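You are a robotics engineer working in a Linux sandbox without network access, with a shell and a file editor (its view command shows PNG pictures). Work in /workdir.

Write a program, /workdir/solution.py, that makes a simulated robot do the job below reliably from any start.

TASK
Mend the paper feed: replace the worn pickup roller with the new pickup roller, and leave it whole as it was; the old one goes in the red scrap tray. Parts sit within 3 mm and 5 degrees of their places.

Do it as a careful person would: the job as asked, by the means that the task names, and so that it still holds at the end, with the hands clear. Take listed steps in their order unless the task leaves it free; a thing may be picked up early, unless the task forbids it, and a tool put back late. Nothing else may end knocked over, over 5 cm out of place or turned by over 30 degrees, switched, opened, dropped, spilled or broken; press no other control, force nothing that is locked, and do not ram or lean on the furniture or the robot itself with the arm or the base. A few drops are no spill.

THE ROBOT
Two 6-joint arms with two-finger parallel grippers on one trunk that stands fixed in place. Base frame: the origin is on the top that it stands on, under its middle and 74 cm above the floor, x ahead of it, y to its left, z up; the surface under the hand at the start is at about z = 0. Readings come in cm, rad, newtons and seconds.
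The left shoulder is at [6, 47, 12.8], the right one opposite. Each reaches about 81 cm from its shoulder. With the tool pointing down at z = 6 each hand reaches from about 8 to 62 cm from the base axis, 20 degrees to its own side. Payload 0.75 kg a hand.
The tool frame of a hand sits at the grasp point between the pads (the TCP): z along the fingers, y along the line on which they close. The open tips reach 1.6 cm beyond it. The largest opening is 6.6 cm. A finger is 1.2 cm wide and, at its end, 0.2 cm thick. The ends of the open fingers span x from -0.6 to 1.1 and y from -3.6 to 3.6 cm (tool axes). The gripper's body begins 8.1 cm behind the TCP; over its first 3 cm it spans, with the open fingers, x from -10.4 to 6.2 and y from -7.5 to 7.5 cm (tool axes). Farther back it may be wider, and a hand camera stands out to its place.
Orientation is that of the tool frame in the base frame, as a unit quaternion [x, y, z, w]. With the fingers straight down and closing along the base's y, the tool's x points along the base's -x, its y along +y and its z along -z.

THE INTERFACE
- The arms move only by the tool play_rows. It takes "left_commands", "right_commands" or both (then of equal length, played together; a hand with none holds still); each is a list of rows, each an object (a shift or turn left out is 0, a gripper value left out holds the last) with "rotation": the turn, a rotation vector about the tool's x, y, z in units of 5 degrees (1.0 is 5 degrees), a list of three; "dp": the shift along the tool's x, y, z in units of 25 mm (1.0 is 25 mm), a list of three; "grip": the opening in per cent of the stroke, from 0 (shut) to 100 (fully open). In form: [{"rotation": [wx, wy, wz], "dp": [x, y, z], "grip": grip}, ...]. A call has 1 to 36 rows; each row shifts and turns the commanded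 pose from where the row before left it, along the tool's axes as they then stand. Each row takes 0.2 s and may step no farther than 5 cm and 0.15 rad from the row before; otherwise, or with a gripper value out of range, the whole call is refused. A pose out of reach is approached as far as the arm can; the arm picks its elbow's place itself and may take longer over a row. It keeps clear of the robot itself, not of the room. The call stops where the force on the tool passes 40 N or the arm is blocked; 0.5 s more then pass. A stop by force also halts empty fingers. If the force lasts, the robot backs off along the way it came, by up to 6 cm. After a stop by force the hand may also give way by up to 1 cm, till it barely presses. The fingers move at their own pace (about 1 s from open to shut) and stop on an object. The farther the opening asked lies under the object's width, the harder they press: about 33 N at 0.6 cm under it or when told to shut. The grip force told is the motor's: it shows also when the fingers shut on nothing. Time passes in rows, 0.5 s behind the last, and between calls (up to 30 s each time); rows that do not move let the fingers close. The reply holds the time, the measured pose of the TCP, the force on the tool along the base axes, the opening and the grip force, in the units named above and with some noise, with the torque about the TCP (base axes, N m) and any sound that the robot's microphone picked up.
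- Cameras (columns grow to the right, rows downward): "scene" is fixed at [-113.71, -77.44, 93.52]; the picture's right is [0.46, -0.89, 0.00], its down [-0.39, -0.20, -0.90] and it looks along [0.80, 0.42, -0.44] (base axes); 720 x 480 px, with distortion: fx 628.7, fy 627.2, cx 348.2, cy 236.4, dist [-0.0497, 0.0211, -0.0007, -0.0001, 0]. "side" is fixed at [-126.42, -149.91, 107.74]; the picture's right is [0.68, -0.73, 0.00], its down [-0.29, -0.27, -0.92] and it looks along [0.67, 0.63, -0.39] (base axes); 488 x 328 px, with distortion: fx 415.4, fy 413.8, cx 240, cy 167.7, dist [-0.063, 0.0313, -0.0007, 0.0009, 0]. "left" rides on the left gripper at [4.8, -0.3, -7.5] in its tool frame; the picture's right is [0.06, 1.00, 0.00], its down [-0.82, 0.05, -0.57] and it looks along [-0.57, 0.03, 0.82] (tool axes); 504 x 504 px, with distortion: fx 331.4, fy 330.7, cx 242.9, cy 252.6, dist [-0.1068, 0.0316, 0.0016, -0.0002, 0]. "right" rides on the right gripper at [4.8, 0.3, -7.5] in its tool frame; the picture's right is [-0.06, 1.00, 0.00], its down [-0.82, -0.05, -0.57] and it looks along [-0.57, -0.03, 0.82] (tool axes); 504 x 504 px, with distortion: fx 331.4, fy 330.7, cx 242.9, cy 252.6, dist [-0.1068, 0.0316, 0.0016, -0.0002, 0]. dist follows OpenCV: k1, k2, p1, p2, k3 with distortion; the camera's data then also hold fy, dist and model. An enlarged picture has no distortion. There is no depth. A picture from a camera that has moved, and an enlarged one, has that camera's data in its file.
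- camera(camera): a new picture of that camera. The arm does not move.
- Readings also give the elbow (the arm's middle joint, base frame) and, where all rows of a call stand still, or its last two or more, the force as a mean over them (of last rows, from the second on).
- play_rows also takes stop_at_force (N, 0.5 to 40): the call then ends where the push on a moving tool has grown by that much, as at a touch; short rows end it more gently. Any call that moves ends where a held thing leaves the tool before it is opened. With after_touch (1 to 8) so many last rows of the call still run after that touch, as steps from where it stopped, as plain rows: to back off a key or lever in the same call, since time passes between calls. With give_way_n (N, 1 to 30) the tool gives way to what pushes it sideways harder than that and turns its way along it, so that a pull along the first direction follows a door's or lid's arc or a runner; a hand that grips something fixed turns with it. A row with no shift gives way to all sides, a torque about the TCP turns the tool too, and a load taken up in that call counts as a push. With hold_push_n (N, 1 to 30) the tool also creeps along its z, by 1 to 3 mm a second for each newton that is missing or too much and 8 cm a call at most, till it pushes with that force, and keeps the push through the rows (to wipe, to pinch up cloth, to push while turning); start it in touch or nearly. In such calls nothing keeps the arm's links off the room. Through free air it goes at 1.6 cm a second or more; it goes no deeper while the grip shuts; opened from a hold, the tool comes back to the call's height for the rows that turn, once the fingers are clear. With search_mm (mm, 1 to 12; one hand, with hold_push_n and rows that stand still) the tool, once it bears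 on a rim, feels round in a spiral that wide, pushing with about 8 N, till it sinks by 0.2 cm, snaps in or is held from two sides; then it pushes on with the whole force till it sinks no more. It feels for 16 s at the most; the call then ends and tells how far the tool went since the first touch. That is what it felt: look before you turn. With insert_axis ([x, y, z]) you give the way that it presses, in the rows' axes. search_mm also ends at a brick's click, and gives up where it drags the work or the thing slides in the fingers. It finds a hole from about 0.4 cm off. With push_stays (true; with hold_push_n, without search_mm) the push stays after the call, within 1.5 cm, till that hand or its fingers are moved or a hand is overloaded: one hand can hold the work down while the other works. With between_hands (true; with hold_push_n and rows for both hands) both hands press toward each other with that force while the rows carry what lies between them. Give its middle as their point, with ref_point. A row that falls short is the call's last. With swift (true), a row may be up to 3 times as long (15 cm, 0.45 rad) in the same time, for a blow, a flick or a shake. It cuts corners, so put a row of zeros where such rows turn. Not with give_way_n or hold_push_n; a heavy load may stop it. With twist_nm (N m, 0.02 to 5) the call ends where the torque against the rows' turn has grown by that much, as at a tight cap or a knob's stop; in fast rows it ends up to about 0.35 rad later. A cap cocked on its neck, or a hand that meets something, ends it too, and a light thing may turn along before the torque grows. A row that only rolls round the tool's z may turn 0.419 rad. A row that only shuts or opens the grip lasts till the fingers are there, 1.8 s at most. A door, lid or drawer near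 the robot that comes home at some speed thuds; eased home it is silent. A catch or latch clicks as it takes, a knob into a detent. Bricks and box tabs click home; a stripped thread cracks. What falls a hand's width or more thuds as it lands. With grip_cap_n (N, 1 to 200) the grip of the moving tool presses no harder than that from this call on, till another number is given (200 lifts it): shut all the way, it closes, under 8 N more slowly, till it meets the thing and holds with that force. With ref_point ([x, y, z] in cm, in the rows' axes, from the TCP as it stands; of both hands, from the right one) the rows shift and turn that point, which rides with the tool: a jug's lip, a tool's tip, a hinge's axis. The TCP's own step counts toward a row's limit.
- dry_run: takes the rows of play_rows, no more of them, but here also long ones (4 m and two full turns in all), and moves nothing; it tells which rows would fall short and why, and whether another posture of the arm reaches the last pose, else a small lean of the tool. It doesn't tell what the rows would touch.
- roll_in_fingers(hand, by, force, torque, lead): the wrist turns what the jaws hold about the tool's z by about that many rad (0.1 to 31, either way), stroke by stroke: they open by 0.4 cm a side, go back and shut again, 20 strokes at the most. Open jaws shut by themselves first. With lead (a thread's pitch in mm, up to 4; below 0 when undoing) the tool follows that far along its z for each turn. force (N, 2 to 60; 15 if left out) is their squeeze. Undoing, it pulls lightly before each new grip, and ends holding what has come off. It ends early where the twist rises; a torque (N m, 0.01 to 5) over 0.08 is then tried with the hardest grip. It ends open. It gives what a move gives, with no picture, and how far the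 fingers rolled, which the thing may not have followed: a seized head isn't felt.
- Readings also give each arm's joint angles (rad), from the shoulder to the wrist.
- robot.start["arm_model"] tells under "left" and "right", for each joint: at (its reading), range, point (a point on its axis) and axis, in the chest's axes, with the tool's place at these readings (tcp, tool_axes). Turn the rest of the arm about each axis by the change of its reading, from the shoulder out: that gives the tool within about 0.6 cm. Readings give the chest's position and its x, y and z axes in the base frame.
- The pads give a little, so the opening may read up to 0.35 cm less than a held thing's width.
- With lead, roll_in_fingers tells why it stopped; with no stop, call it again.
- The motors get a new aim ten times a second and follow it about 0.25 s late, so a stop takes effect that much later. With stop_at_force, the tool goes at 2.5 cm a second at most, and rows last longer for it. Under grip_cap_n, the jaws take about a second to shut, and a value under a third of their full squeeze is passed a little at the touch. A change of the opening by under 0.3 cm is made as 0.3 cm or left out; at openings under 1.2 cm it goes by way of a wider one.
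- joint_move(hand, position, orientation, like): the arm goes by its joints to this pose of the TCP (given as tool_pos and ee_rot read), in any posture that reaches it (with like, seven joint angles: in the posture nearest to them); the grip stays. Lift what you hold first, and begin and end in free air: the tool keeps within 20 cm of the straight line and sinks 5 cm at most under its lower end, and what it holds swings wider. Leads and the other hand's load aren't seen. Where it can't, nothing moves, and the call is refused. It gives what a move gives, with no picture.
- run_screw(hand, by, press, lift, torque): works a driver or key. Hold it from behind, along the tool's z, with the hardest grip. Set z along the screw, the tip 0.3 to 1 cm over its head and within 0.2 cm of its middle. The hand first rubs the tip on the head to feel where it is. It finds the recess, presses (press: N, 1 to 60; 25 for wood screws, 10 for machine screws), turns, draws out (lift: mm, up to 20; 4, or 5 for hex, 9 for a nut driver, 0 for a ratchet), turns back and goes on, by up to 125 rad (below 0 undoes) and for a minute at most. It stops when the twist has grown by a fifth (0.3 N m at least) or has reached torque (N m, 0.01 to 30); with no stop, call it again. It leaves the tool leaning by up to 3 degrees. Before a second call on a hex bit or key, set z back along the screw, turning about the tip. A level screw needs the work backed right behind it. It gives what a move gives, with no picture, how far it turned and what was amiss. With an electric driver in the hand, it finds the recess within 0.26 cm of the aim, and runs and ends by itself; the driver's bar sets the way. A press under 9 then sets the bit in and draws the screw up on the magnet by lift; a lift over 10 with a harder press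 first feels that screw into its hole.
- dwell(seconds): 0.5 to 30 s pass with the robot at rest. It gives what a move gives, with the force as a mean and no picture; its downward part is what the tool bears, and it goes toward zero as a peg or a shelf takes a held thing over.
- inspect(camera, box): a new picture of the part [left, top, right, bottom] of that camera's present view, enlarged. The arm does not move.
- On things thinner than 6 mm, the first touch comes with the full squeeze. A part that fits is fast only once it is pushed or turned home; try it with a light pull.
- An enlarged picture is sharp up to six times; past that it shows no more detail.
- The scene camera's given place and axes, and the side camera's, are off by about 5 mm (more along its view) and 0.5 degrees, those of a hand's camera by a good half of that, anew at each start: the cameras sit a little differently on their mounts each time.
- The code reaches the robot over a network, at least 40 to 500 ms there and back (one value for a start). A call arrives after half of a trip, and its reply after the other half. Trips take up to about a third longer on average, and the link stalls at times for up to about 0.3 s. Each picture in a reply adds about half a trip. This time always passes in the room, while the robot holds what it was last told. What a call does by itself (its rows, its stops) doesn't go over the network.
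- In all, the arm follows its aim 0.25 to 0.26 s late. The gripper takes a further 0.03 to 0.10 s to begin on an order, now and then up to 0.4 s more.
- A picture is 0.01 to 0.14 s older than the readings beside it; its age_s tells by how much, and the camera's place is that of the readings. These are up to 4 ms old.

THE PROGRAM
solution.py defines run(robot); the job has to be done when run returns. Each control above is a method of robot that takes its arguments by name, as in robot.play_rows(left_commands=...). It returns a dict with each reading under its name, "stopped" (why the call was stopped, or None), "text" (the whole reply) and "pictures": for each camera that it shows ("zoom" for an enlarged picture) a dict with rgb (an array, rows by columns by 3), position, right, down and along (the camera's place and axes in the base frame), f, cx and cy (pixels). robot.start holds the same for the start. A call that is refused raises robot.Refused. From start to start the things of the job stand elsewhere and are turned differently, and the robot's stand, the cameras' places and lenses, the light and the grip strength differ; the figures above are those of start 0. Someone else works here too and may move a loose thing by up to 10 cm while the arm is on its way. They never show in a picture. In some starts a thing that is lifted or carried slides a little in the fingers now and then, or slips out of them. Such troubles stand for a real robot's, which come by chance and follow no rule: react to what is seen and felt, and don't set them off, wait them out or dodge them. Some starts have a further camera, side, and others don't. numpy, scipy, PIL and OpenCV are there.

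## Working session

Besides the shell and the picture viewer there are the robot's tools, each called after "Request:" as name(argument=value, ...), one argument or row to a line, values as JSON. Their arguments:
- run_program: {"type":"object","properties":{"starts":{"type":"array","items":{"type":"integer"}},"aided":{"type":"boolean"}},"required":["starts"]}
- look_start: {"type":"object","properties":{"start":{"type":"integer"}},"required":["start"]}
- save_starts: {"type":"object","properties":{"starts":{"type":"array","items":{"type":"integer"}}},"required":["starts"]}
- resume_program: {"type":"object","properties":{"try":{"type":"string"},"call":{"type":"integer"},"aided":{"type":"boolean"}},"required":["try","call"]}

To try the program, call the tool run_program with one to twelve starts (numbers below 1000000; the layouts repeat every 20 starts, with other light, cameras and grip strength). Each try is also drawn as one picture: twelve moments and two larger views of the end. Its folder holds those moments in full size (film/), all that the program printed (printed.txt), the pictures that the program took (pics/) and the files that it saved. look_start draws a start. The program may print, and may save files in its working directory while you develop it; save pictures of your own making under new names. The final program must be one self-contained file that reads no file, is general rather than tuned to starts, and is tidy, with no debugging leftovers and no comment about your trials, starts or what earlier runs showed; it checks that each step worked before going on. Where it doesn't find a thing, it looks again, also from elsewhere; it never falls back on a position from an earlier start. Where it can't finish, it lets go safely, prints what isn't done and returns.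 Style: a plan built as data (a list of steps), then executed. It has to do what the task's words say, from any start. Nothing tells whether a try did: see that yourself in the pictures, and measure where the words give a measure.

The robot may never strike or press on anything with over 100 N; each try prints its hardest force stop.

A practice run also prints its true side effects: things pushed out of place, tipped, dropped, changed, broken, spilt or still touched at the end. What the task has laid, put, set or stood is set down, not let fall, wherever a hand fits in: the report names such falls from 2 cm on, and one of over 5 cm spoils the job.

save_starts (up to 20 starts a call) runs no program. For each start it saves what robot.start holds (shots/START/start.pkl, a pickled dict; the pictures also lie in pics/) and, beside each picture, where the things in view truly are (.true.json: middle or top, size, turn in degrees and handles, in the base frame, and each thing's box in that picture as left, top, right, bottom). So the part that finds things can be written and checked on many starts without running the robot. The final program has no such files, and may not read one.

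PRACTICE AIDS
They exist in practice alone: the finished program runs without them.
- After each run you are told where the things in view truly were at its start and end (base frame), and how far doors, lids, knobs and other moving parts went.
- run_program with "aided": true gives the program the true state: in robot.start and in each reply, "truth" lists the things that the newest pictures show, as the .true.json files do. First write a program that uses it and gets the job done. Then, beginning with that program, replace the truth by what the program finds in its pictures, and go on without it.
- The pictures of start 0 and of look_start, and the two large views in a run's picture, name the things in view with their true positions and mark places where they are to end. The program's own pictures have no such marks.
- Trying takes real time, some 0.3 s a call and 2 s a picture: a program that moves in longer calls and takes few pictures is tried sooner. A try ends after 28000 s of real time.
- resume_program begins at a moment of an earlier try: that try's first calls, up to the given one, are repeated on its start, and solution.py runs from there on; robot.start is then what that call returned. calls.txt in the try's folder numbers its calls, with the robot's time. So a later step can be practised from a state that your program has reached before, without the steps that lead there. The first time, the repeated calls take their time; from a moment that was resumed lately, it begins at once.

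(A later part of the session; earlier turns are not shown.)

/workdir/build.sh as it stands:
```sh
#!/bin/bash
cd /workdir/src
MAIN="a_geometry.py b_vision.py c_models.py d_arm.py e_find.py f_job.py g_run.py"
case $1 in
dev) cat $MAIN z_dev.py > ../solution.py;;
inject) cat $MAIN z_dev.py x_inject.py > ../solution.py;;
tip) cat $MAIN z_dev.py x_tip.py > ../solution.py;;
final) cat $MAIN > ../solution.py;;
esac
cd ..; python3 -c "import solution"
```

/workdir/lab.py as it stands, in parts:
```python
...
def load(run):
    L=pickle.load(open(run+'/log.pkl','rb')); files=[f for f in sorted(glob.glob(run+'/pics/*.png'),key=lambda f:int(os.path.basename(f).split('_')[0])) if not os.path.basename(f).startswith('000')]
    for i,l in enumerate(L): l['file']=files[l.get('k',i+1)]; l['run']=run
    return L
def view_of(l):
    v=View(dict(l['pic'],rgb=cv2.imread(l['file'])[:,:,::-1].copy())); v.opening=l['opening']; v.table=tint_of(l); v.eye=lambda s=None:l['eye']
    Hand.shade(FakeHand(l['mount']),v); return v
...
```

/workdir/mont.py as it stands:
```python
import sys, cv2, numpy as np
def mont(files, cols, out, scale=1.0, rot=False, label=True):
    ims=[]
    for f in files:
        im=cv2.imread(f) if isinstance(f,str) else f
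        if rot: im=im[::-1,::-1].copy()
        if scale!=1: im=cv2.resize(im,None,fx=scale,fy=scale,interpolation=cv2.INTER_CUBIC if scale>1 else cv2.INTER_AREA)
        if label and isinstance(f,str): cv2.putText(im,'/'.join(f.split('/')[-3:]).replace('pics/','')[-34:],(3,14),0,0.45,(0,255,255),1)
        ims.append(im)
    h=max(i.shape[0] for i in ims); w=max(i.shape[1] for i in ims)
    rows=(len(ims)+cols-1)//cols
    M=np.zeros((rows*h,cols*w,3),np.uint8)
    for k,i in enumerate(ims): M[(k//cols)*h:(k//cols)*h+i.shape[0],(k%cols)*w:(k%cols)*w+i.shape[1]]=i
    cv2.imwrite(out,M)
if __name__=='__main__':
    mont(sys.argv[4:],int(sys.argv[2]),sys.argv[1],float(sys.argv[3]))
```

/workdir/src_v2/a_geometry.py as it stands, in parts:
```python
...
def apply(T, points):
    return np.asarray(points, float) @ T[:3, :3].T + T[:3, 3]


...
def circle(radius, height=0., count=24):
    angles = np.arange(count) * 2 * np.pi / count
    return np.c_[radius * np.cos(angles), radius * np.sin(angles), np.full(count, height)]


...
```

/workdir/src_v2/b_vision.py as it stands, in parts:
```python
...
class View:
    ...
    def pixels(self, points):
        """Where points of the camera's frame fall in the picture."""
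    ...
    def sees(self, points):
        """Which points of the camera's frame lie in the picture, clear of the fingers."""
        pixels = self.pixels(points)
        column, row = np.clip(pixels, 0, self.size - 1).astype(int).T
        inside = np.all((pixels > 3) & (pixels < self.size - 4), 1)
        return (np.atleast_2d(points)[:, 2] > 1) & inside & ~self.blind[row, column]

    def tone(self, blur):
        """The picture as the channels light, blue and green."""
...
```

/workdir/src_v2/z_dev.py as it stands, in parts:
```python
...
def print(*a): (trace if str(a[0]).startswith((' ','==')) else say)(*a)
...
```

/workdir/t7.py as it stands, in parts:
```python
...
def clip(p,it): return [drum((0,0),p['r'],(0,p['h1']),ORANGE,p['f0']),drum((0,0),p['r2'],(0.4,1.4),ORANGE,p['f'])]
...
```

```bash
cd /workdir && cat > plot.py <<'E'
import cv2,numpy as np
def panel(series,title,xr,yr,size=(560,420),lines=()):
    w,h=size; im=np.full((h,w,3),255,np.uint8)
    X=lambda x:int(40+(x-xr[0])/(xr[1]-xr[0])*(w-50)); Y=lambda y:int(h-25-(y-yr[0])/(yr[1]-yr[0])*(h-50))
    def ticks(a,b):
        st=next(s for s in (0.02,0.05,0.1,0.2,0.5,1,5) if (b-a)/s<13); return np.arange(np.ceil(a/st),b/st)*st
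    for x in ticks(*xr): cv2.line(im,(X(x),25),(X(x),h-25),(225,)*3); cv2.putText(im,'%.2g'%x,(X(x)-12,h-8),0,0.38,(0,0,0))
    for y in ticks(*yr): cv2.line(im,(40,Y(y)),(w-10,Y(y)),(225,)*3); cv2.putText(im,'%.2g'%y,(2,Y(y)+4),0,0.38,(0,0,0))
    for x,y,c in series:
        for a,b in zip(x,y):
            if np.isfinite(a+b): cv2.circle(im,(X(a),Y(b)),2,c,-1)
    cv2.putText(im,title,(45,16),0,0.5,(0,0,0)); return im
def grid(ps,n,f='v/m.png'):
    while len(ps)%n: ps.append(np.full_like(ps[0],255))
    cv2.imwrite(f,np.vstack([np.hstack(ps[i:i+n]) for i in range(0,len(ps),n)]))
E
cat > t29.py <<'E'
import pickle,numpy as np
from plot import *
R=pickle.load(open('tones.pkl','rb'))
cols={'gear':(0,190,220),'worn roller':(200,0,200),'new roller':(0,0,0),'clip':(0,60,255)}
D={}
for w,c in cols.items():
    S=[r for r in R if r[3]==w]
    D[w]=tb,B,T=np.array([r[5] for r in S]),np.array([r[6] for r in S]),np.array([r[7] for r in S])
    print(w,len(S)); 
    for nm,A in (('body',B),('top',T)):
        print(' ',nm,[np.round(np.nanpercentile(A[:,k],[0,1,5,50,95,99,100]),2).tolist() for k in range(3)])
xr=(-1.6,0.9)
P=[panel([(D[w][i][:,1],D[w][j][:,k] if j is not None else D[w][i][:,k],c) for w,c in cols.items()],t,xr,yr) for i,j,k,t,yr in
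 [(1,None,0,'body blue/light',(0,2.1)),(1,0,1,'body blue/table',(0,0.5)),(1,None,2,'body blue/green',(-0.5,0.3)),(2,None,0,'top blue/light',(0,2.1)),(2,0,1,'top blue/table',(0,0.5)),(2,None,2,'top blue/green',(-0.5,0.3))]]
grid(P,3)
E
python3 t29.py
```

```text
gear 727
  body [[0.68, 0.73, 0.86, 1.17, 1.59, 1.75, 1.84], [-0.49, -0.48, -0.47, -0.45, -0.43, -0.42, -0.35], [-0.01, 0.0, 0.02, 0.03, 0.04, 0.04, 0.05]]
  top [[0.83, 0.94, 1.04, 1.45, 1.89, 1.97, 1.99], [-0.48, -0.48, -0.46, -0.44, -0.35, -0.24, -0.11], [-0.04, -0.01, 0.01, 0.03, 0.04, 0.06, 0.1]]
worn roller 517
  body [[0.51, 0.57, 0.69, 1.01, 1.51, 1.63, 1.86], [-0.56, -0.55, -0.54, -0.51, -0.49, -0.48, -0.44], [-0.0, 0.01, 0.02, 0.04, 0.05, 0.06, 0.07]]
  top [[0.36, 0.43, 0.51, 0.77, 1.11, 1.23, 1.43], [0.24, 0.35, 0.4, 0.52, 0.66, 0.68, 0.69], [-0.23, -0.22, -0.2, -0.18, -0.15, -0.14, -0.13]]
new roller 342
  body [[0.33, 0.34, 0.39, 0.65, 0.86, 0.93, 1.27], [-0.29, -0.29, -0.27, -0.25, -0.24, -0.22, -0.19], [-0.05, -0.04, -0.03, -0.02, -0.01, -0.01, -0.01]]
  top [[0.43, 0.44, 0.52, 0.86, 1.17, 1.22, 1.61], [0.26, 0.28, 0.37, 0.52, 0.62, 0.64, 0.68], [-0.21, -0.2, -0.2, -0.18, -0.15, -0.14, -0.05]]
clip 910
  body [[0.26, 0.38, 0.48, 0.79, 1.22, 1.34, 1.45], [-1.91, -1.8, -1.75, -1.62, -1.4, -1.22, -1.04], [-0.28, -0.25, -0.23, -0.18, -0.1, 0.02, 0.13]]
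  top [[0.37, 0.42, 0.49, 0.83, 1.22, 1.33, 1.45], [-1.92, -1.79, -1.74, -1.56, -1.31, -1.22, -1.15], [-0.28, -0.26, -0.23, -0.18, -0.1, 0.0, 0.13]]
```

View /workdir/v/m.png

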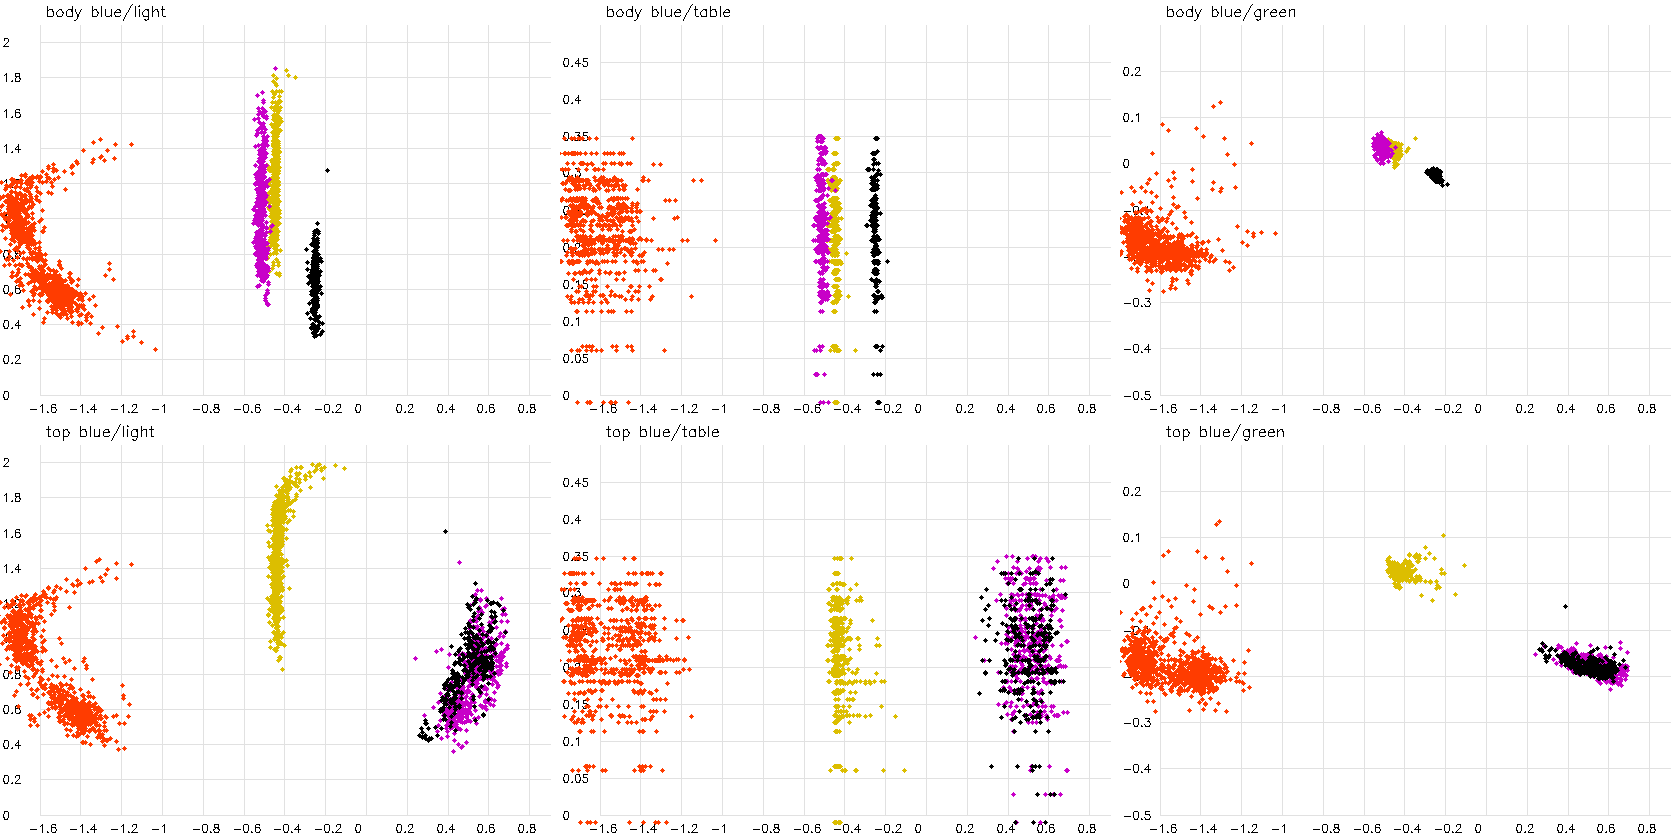

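```bash
cd /workdir && cat > m2.py <<'E'
import glob,cv2,numpy as np,sys
run,lo,hi=sys.argv[1],int(sys.argv[2]),int(sys.argv[3]); extra=list(map(int,sys.argv[5:]))
fs=sorted(glob.glob(f'runs/{run}/pics/*.png'))
fs=[f for f in fs if lo<=int(f.split('/')[-1][:3])<=hi or int(f.split('/')[-1][:3]) in extra]
ims=[]
for f in fs:
    im=cv2.resize(cv2.imread(f),(220,220),interpolation=cv2.INTER_AREA)
    cv2.putText(im,f.split('/')[-1][:-4],(3,16),0,0.5,(0,255,255),2)
    ims.append(im)
while len(ims)%8: ims.append(np.zeros_like(ims[0]))
cv2.imwrite(sys.argv[4],np.vstack([np.hstack(ims[i:i+8]) for i in range(0,len(ims),8)]))
E
ls runs/026_start89953/pics | grep png | tr '\n' ' '; echo; ls runs/025_start71630/pics | grep png | tr '\n' ' '
python3 m2.py 026_start89953 185 250 v/m.png 94 95 96 97 98 99 100; python3 m2.py 025_start71630 245 330 v/m2.png
```

```text
000_left.png 000_right.png 000_scene.png 000_side.png 004_right.png 007_right.png 009_right.png 015_right.png 016_right.png 017_zoom.png 018_right.png 022_right.png 032_zoom.png 035_right.png 036_zoom.png 053_right.png 054_zoom.png 058_right.png 070_zoom.png 072_right.png 073_zoom.png 092_right.png 093_zoom.png 096_right.png 109_zoom.png 112_right.png 114_right.png 115_zoom.png 134_right.png 135_zoom.png 138_right.png 139_zoom.png 145_right.png 146_zoom.png 156_zoom.png 160_right.png 161_zoom.png 188_zoom.png 193_right.png 194_zoom.png 197_right.png 198_right.png 202_right.png 203_zoom.png 206_right.png 207_zoom.png 210_right.png 211_zoom.png 215_right.png 216_zoom.png 221_right.png 222_zoom.png 230_zoom.png 233_right.png 234_zoom.png 253_zoom.png 259_right.png 260_zoom.png 263_right.png 264_zoom.png 270_right.png 271_zoom.png 277_zoom.png 280_right.png 281_zoom.png 297_zoom.png 303_right.png 304_zoom.png 327_right.png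 328_zoom.png 
000_left.png 000_right.png 000_scene.png 000_side.png 004_right.png 006_right.png 009_right.png 011_right.png 015_right.png 018_right.png 021_right.png 023_right.png 026_right.png 027_zoom.png 029_right.png 032_right.png 035_right.png 039_left.png 042_left.png 045_left.png 056_zoom.png 058_left.png 059_zoom.png 078_left.png 079_zoom.png 085_left.png 097_zoom.png 099_left.png 100_zoom.png 120_left.png 121_zoom.png 124_left.png 137_zoom.png 139_left.png 141_left.png 142_zoom.png 159_left.png 160_zoom.png 164_left.png 165_zoom.png 170_left.png 171_zoom.png 182_zoom.png 186_left.png 187_zoom.png 217_zoom.png 222_left.png 223_zoom.png 226_left.png 227_zoom.png 233_left.png 234_zoom.png 242_zoom.png 246_left.png 247_zoom.png 267_zoom.png 272_left.png 273_zoom.png 277_left.png 278_left.png 283_left.png 286_left.png 287_zoom.png 290_left.png 291_zoom.png 294_left.png 295_zoom.png 300_left.png 301_zoom.png 309_zoom.png 312_left.png 313_zoom.png 328_zoom.png 333_left.png 334_zoom.png 366_left.png 367_zoom.png 
```

View /workdir/v/m.png

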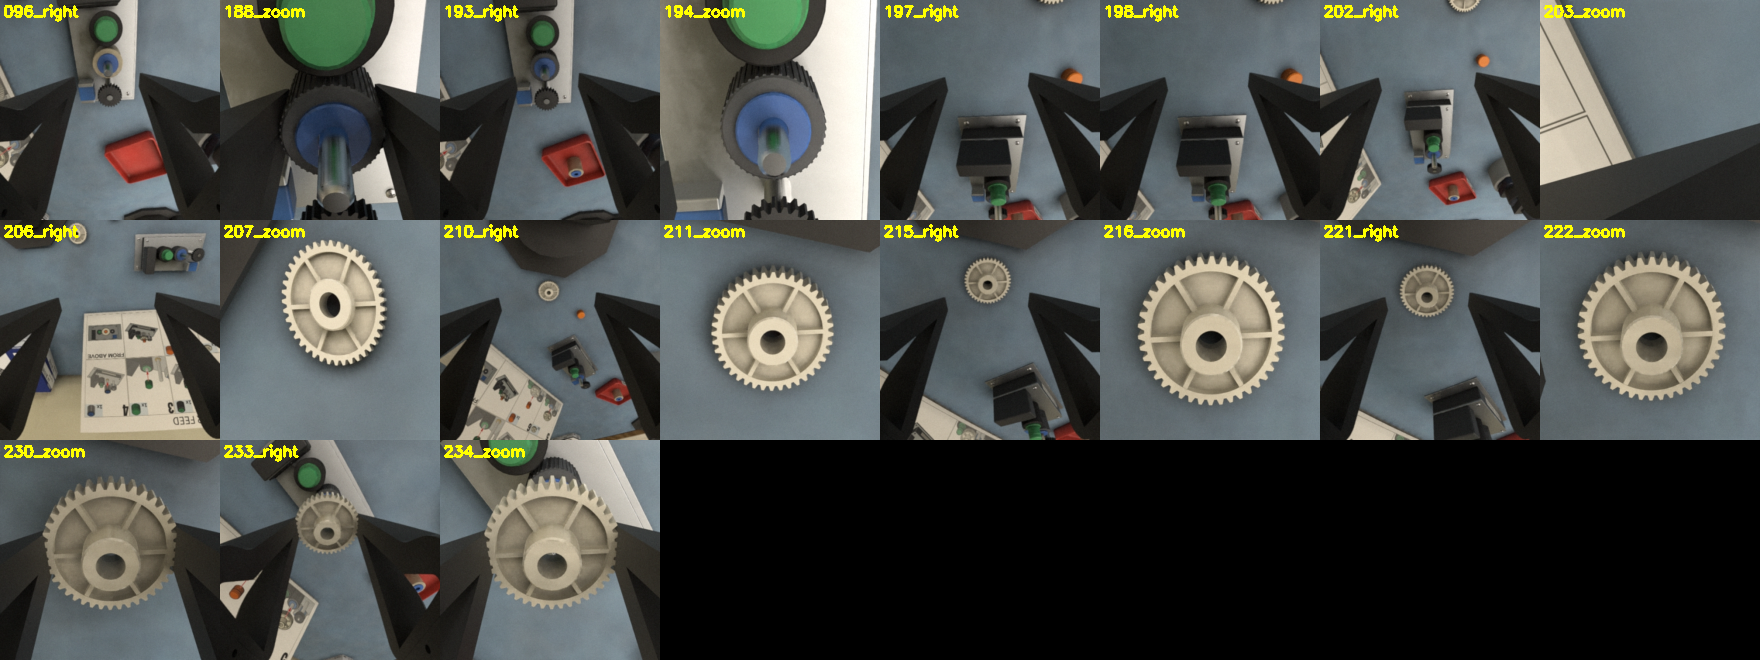

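View /workdir/v/m2.png

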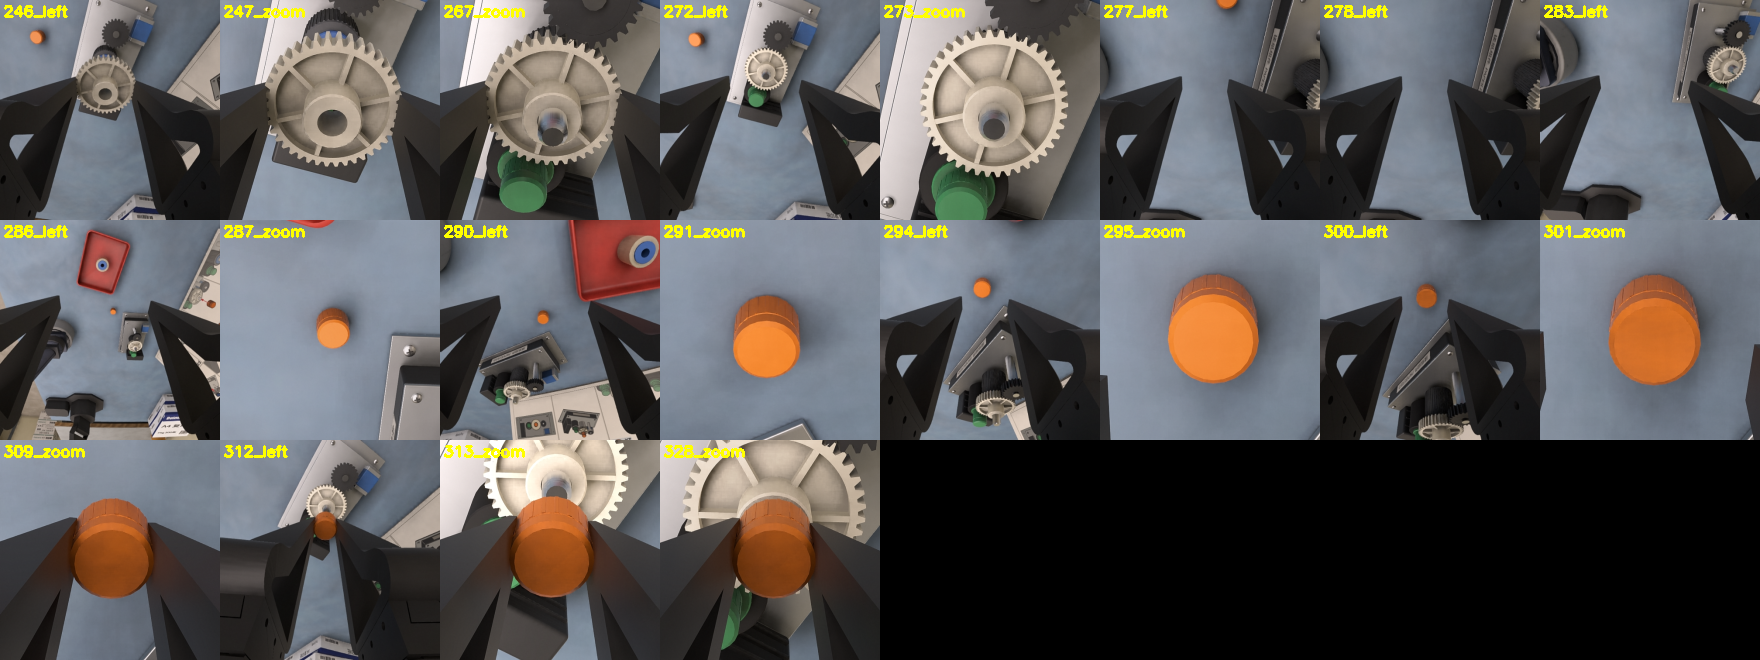

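```bash
cd /workdir && cat src/x_tip.py src/x_inject.py && ./build.sh dev
```

```text
# ---- tip parts over on purpose
def tip(job,name,quarters):
    part=job.parts[name]
    for _ in range(6):
        if part.where=='shaft':
            hand=job.able_hands(part,'shaft')[0]; job.use(hand); hand.grip(2*part.radius+1.4)
            job.travel(hand,job.over_shaft(hand)); job.see_feed(hand)
            g=job.grasp_pose(part,job.on_shaft(part),job.work_yaw(hand),-part.lean); g=g@pose(position=[0,0,0.8])
            job.travel(hand,raised(g,4)); job.see_feed(hand); hand.descend(g); hand.take(part,job.on_shaft(part)); hand.rise_to(hand.height+5); job.see_load(hand)
        elif part.where!='hand':
            if round(tilt(part.place)/90)>=quarters: return
            hands=job.able_hands(part,part.where); hand=job.busy if job.busy in hands else hands[0]; job.use(hand)
            flip=on_side(part.place)
            if flip: part.lean*=-1
            job.take_up(hand,part,True)
            if flip: part.lean*=-1
        if part.where=='hand':
            hand=job.busy; lean=np.degrees(np.arcsin(hand.pose[2,0])); say('TIP',name,'lean',round(lean))
            keep=Job.best_lean,Job.free_spot,Job.best_yaw; L=(-part.lean,part.lean)
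            Job.best_lean=lambda j,h:-np.sign(lean)*part.lean if abs(lean)>15 else 0
            Job.free_spot=lambda j,p,h,l,t:keep[1](j,p,h,L,t); Job.best_yaw=lambda j,h,p,pl,l=(0,):keep[2](j,h,p,pl,L if h.load else l)
            try: job.put_on_table(hand)
            finally: Job.best_lean,Job.free_spot,Job.best_yaw=keep
            say('  now',round(tilt(part.place)),'true',TRUTH[NAMES[name]]['tilt'])
PLAN[4:]=[PLAN[4],('tip clip',tip,'clip',2),('tip gear',tip,'gear',2),('worn',Job.bring,'worn roller','table'),('tip worn',tip,'worn roller',1),PLAN[6],('tip new',tip,'new roller',1)]+PLAN[7:]
# ---- fault injection
RATE=0.012
import random
_play=Hand.play
def _faulty(h,rows,**k):
    if 'rng' not in LAST: LAST['rng']=random.Random(str(h.robot.start['left_tool_pos'])+str(h.robot.start['right_force'])+SALT)
    rng=LAST['rng']
    if h.load is not None and not k and 'grip' not in rows[0] and h.load.name in VICTIMS and LAST.get('drops',0)<MAXDROPS:
        W=h.pose@h.grasp; free=(W[2,3]>0.8 and norm((W-h.calibration.feed())[:2,3])>1) or W[2,3]>8.3 or len(rows)>3
        for i in range(len(rows)+1):
            if free and rng.random()<RATE:
                LAST['drops']=LAST.get('drops',0)+1
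                rows=[dict(r) for r in rows[:i+3]]; rows+=[{} for _ in range(i+7-len(rows))]
                rows[i]['grip']=min(100,(h.opening+0.7)/6.6*100); rows[i+3]['grip']=0
                rep=h.robot.play_rows(**{h.name+'_commands':rows}); h.note(rep); h.command=h.reading
                say('INJECT',h.load.name,'row',i,'at',apply(inv(h.calibration.feed())@h.pose@h.grasp,[0,0,0]))
                _play(h,[{'grip':0}]); return None
    return _play(h,rows,**k)
Hand.play=_faulty
SALT='a'; MAXDROPS=4; VICTIMS=('clip','gear','worn roller','new roller')
```

Request:
run_program(
  starts=[80012],
  aided=true,
)

```text
start 80012: the program ran to its end; ended at 385 s after 282 calls; force stops 0; side effects: none; picture: runs/027_start80012/film.png
truly, at the start (base frame, cm): brake roller middle [19.0, -17.6, 4.4], turned -90.0 degrees; new pickup roller middle [27.0, -8.6, 1.7], turned -77.0 degrees; feed gear middle [19.0, -14.4, 6.9], turned -90.0 degrees; green shaft clip middle [19.0, -17.5, 6.9], turned -90.0 degrees; orange shaft clip middle [19.0, -14.4, 8.5], turned -90.0 degrees; worn pickup roller middle [19.0, -14.4, 4.4], turned -90.0 degrees; red scrap tray top [17.6, 3.3, 0.4], turned -68.0 degrees; leaflet middle [43.8, -9.6, 13.3], turned -85.0 degrees; box of gel pens middle [53.0, 41.0, 1.3], turned -82.0 degrees
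truly, at the end (base frame, cm): brake roller middle [19.0, -17.6, 4.4], turned -90.0 degrees; new pickup roller middle [19.0, -14.4, 4.4], turned 13.0 degrees; feed gear middle [19.0, -14.4, 6.9], turned -90.0 degrees; green shaft clip middle [19.0, -17.5, 6.9], turned -90.0 degrees; orange shaft clip middle [19.0, -14.4, 8.5], turned -107.0 degrees; worn pickup roller middle [17.8, 3.1, 2.1], turned -102.0 degrees; red scrap tray top [17.6, 3.3, 0.4], turned -68.0 degrees; leaflet middle [43.8, -9.6, 13.3], turned -85.0 degrees; box of gel pens middle [53.0, 41.0, 1.3], turned -82.0 degrees; scrap tray middle [17.6, 3.3, 1.2], turned -68.0 degrees; ream of copy paper middle [50.8, -67.3, 7.5], turned 2.0 degrees
#282 The paper feed is mended. 
#282 cpu 26.244093404999997
```

```bash
cd /workdir && cp solution_v2.py solution.py && grep -n "not painted\|=====\|fit gear" runs/027_start80012/trace.txt | cut -c1-220 | tail -50; python3 - <<'E'
import json,glob
for f in sorted(glob.glob('/workdir/runs/026_start80012/pics/*_right.json'))[-10:]:
    j=json.load(open(f)); print(f[-14:],j['position'],j['along'],j['right'])
E
```

```text
1:======= find the paper feed
9:======= find the leaflet, to keep clear of it
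29:======= find the new roller
32:======= find the scrap tray
34:======= take the clip off
78:======= take the gear off
95:  #57 fit gear share 0.82 moved [ 0.    0.04 -0.03] [ 0.02  0.25 -0.  ] world [ 18.86 -14.66  10.88] tilt 1.4 head 60 n 256 true [18.9, -14.7, 10.9] tilt 1 yaw -89.0
101:  #60 fit gear share 0.93 moved [-0.01 -0.02 -0.01] [ 0.02  0.01 -0.  ] world [ 22.08 -30.63   5.41] tilt 0.5 head -127 n 257 true [21.8, -30.7, 5.5] tilt 1 yaw -90.0
121:  #75 fit gear share 0.91 moved [ 0.    0.24 -0.11] [-0.06  0.03 -0.  ] world [ 22.04 -30.96   0.69] tilt 0.1 head 66 n 277 true [21.7, -31.0, 0.8] tilt 0 yaw -90.0
122:  #75 fit gear share 0.00 moved [0. 0. 0.] [0. 0. 0.] world [18.87 -3.    0.8 ] tilt 0.0 head 6 n 1 true [21.7, -31.0, 0.8] tilt 0 yaw -90.0
123:  #76 fit gear share 0.87 moved [-0.01  0.    0.02] [-0.09 -0.01  0.  ] world [ 22.03 -30.96   0.7 ] tilt 0.2 head 83 n 277 true [21.7, -31.0, 0.8] tilt 0 yaw -90.0
124:======= put the worn roller in the scrap tray
178:======= fit the new roller
252:======= put the gear back
257:  #174 fit gear share 0.91 moved [-0.01  0.22 -0.09] [-0.07  0.02 -0.  ] world [ 22.04 -30.97   0.71] tilt 0.1 head 73 n 277 true [21.7, -31.0, 0.8] tilt 0 yaw -90.0
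258:  #175 fit gear share 0.85 moved [-0.02  0.    0.02] [-0.06 -0.03 -0.  ] world [ 22.03 -30.97   0.72] tilt 0.1 head 93 n 277 true [21.7, -31.0, 0.8] tilt 0 yaw -90.0
264:  #180 fit gear share 0.94 moved [ 0.    0.27 -0.1 ] [-0.05  0.01 -0.  ] world [ 22.03 -30.94   0.7 ] tilt 0.1 head 84 n 277 true [21.7, -31.0, 0.8] tilt 0 yaw -90.0
265:  #181 fit gear share 0.86 moved [-0.01  0.    0.02] [-0.08 -0.02  0.  ] world [ 22.02 -30.94   0.72] tilt 0.1 head 98 n 277 true [21.7, -31.0, 0.8] tilt 0 yaw -90.0
274:  #188 fit gear share 0.87 moved [ 0.01 -0.    0.01] [-0.16  0.07 -0.  ] world [ 21.63 -31.33   2.89] tilt 1.3 head 45 n 256 true [21.3, -31.3, 3.0] tilt 1 yaw -90.0
282:  #192 fit gear share 0.89 moved [ 0.03  0.04 -0.02] [-0.05 -0.01  0.  ] world [ 19.18 -14.51  12.23] tilt 0.8 head 112 n 257 true [19.2, -14.5, 12.2] tilt 1 yaw -90.0
306:  #211 fit gear share 0.79 moved [-0.02 -0.05 -0.  ] [ 0.01  0.09 -0.  ] world [ 18.93 -14.36   6.89] tilt 0.0 head 86 n 207 true [19.0, -14.4, 6.9] tilt 0 yaw -90.0
315:  #217 fit gear share 0.79 moved [ 0.01 -0.   -0.01] [ 0.12  0.04 -0.  ] world [ 19.01 -14.4    6.89] tilt 0.1 head -71 n 228 true [19.0, -14.4, 6.9] tilt 0 yaw -90.0
316:======= put the clip back and press it home
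402:======= take the hands away
254_right.json [13.93, -27.78, 13.8] [0.5552, -0.2959, -0.7773] [0.4926, 0.8701, 0.0206]
276_right.json [7.8, -32.72, 21.44] [0.6253, 0.1316, -0.7693] [-0.2348, 0.9718, -0.0246]
279_right.json [7.85, -32.66, 21.37] [0.626, 0.1404, -0.7671] [-0.2402, 0.9705, -0.0184]
283_right.json [7.54, -27.07, 18.14] [0.619, -0.1497, -0.7711] [0.2639, 0.9642, 0.0247]
287_right.json [9.89, -24.24, 8.06] [0.8848, -0.4369, -0.1622] [0.4557, 0.884, 0.1046]
295_right.json [9.35, -24.67, 5.3] [0.8884, -0.4265, -0.17] [0.4453, 0.8906, 0.0924]
304_right.json [9.67, -24.14, 7.63] [0.8853, -0.4342, -0.1664] [0.4534, 0.8855, 0.1018]
311_right.json [9.36, -24.62, 5.35] [0.8891, -0.4231, -0.1747] [0.4429, 0.8915, 0.0947]
320_right.json [9.66, -24.07, 7.63] [0.8854, -0.4352, -0.1631] [0.454, 0.8851, 0.1025]
327_right.json [9.35, -24.54, 5.34] [0.8886, -0.4259, -0.1702] [0.4452, 0.8903, 0.0956]
```

```bash
cd /workdir && cat > t30.py <<'E'
from lab import *
from multiprocessing import Pool
from plot import *
def one(run):
    out=[]
    try: L=load(run)
    except Exception as e: return out
    for l in L:
        if 'zoom' in l['file']: continue
        F=[(s,w,T) for w,T,s in l['fits'] if w=='feed' and s>0.75]
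        if not F: continue
        s,w,T=max(F,key=lambda f:f[0])
        v=view_of(l); t=v.tone(1.0)-v.table
        def at(P):
            P=apply(T,P); ok=v.sees(P)
            if ok.mean()<0.9: return np.full(3,np.nan)
            c,r=np.clip(v.pixels(P[ok]),0,v.size-1).astype(int).T
            return np.median(t[r,c],0)
        red=np.full(3,np.nan); tr=l['truth'].get('scrap tray'); br=l['truth'].get('brake roller')
        if tr and br:
            o=np.r_[np.array(tr['centre'][:2])-br['centre'][:2]-[0,3.2],0.4]; red=at(o+circle(3.0))
        out.append((run,l['n'],at(circle(0.4,7.57)+[0,-3.16,0]) if not l['load'] else np.full(3,np.nan),red,at(np.array([[-5.5,y,0] for y in np.linspace(-6,6,12)])),at(np.array([[-2.6,y,2.36] for y in np.linspace(-6,4,12)]))))
    return out
runs=[os.path.dirname(f) for f in sorted(glob.glob('runs/*/log.pkl')) if int(f[5:8])>=12]
with Pool(2) as P: R=sum(P.map(one,runs),[])
D=[np.array([r[k] for r in R]) for k in (2,3,4,5)]
for nm,A in zip(('green','red','table','plate'),D): print(nm,np.isfinite(A[:,0]).sum(),[np.round(np.nanpercentile(A[:,k],[0,1,5,50,95,99,100]),2).tolist() for k in range(3)])
C=[(0,160,0),(0,0,255),(255,100,0),(120,120,120)]
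grid([panel([(A[:,1],A[:,2],c) for A,c in zip(D,C)],'blue/green',(-1.8,0.4),(-1.2,1.4),(800,600)),panel([(A[:,1],A[:,0],c) for A,c in zip(D,C)],'blue/light',(-1.8,0.4),(0,2.1),(800,600))],2)
E
python3 t30.py 2>&1 | grep -v Warn
```

```text
green 1175 [[0.45, 0.53, 0.64, 0.78, 0.97, 1.05, 1.13], [-0.17, -0.13, -0.12, -0.1, -0.06, -0.05, -0.02], [0.61, 0.7, 0.72, 0.77, 0.84, 0.85, 0.87]]
red 710 [[0.5, 0.53, 0.59, 0.74, 0.97, 1.07, 1.2], [-1.62, -1.59, -1.57, -1.45, -1.31, -1.23, -1.06], [-0.82, -0.79, -0.78, -0.7, -0.63, -0.6, -0.51]]
table 615 [[0.65, 0.71, 0.85, 1.02, 1.25, 1.32, 1.39], [-0.05, -0.04, -0.03, -0.01, 0.01, 0.02, 0.03], [-0.02, -0.02, -0.02, -0.01, -0.0, 0.0, 0.0]]
plate 1061 [[0.56, 0.65, 0.79, 1.6, 1.9, 1.98, 1.99], [-0.41, -0.33, -0.29, -0.26, -0.24, -0.22, -0.15], [-0.05, -0.03, -0.03, -0.01, 0.0, 0.01, 0.02]]
```

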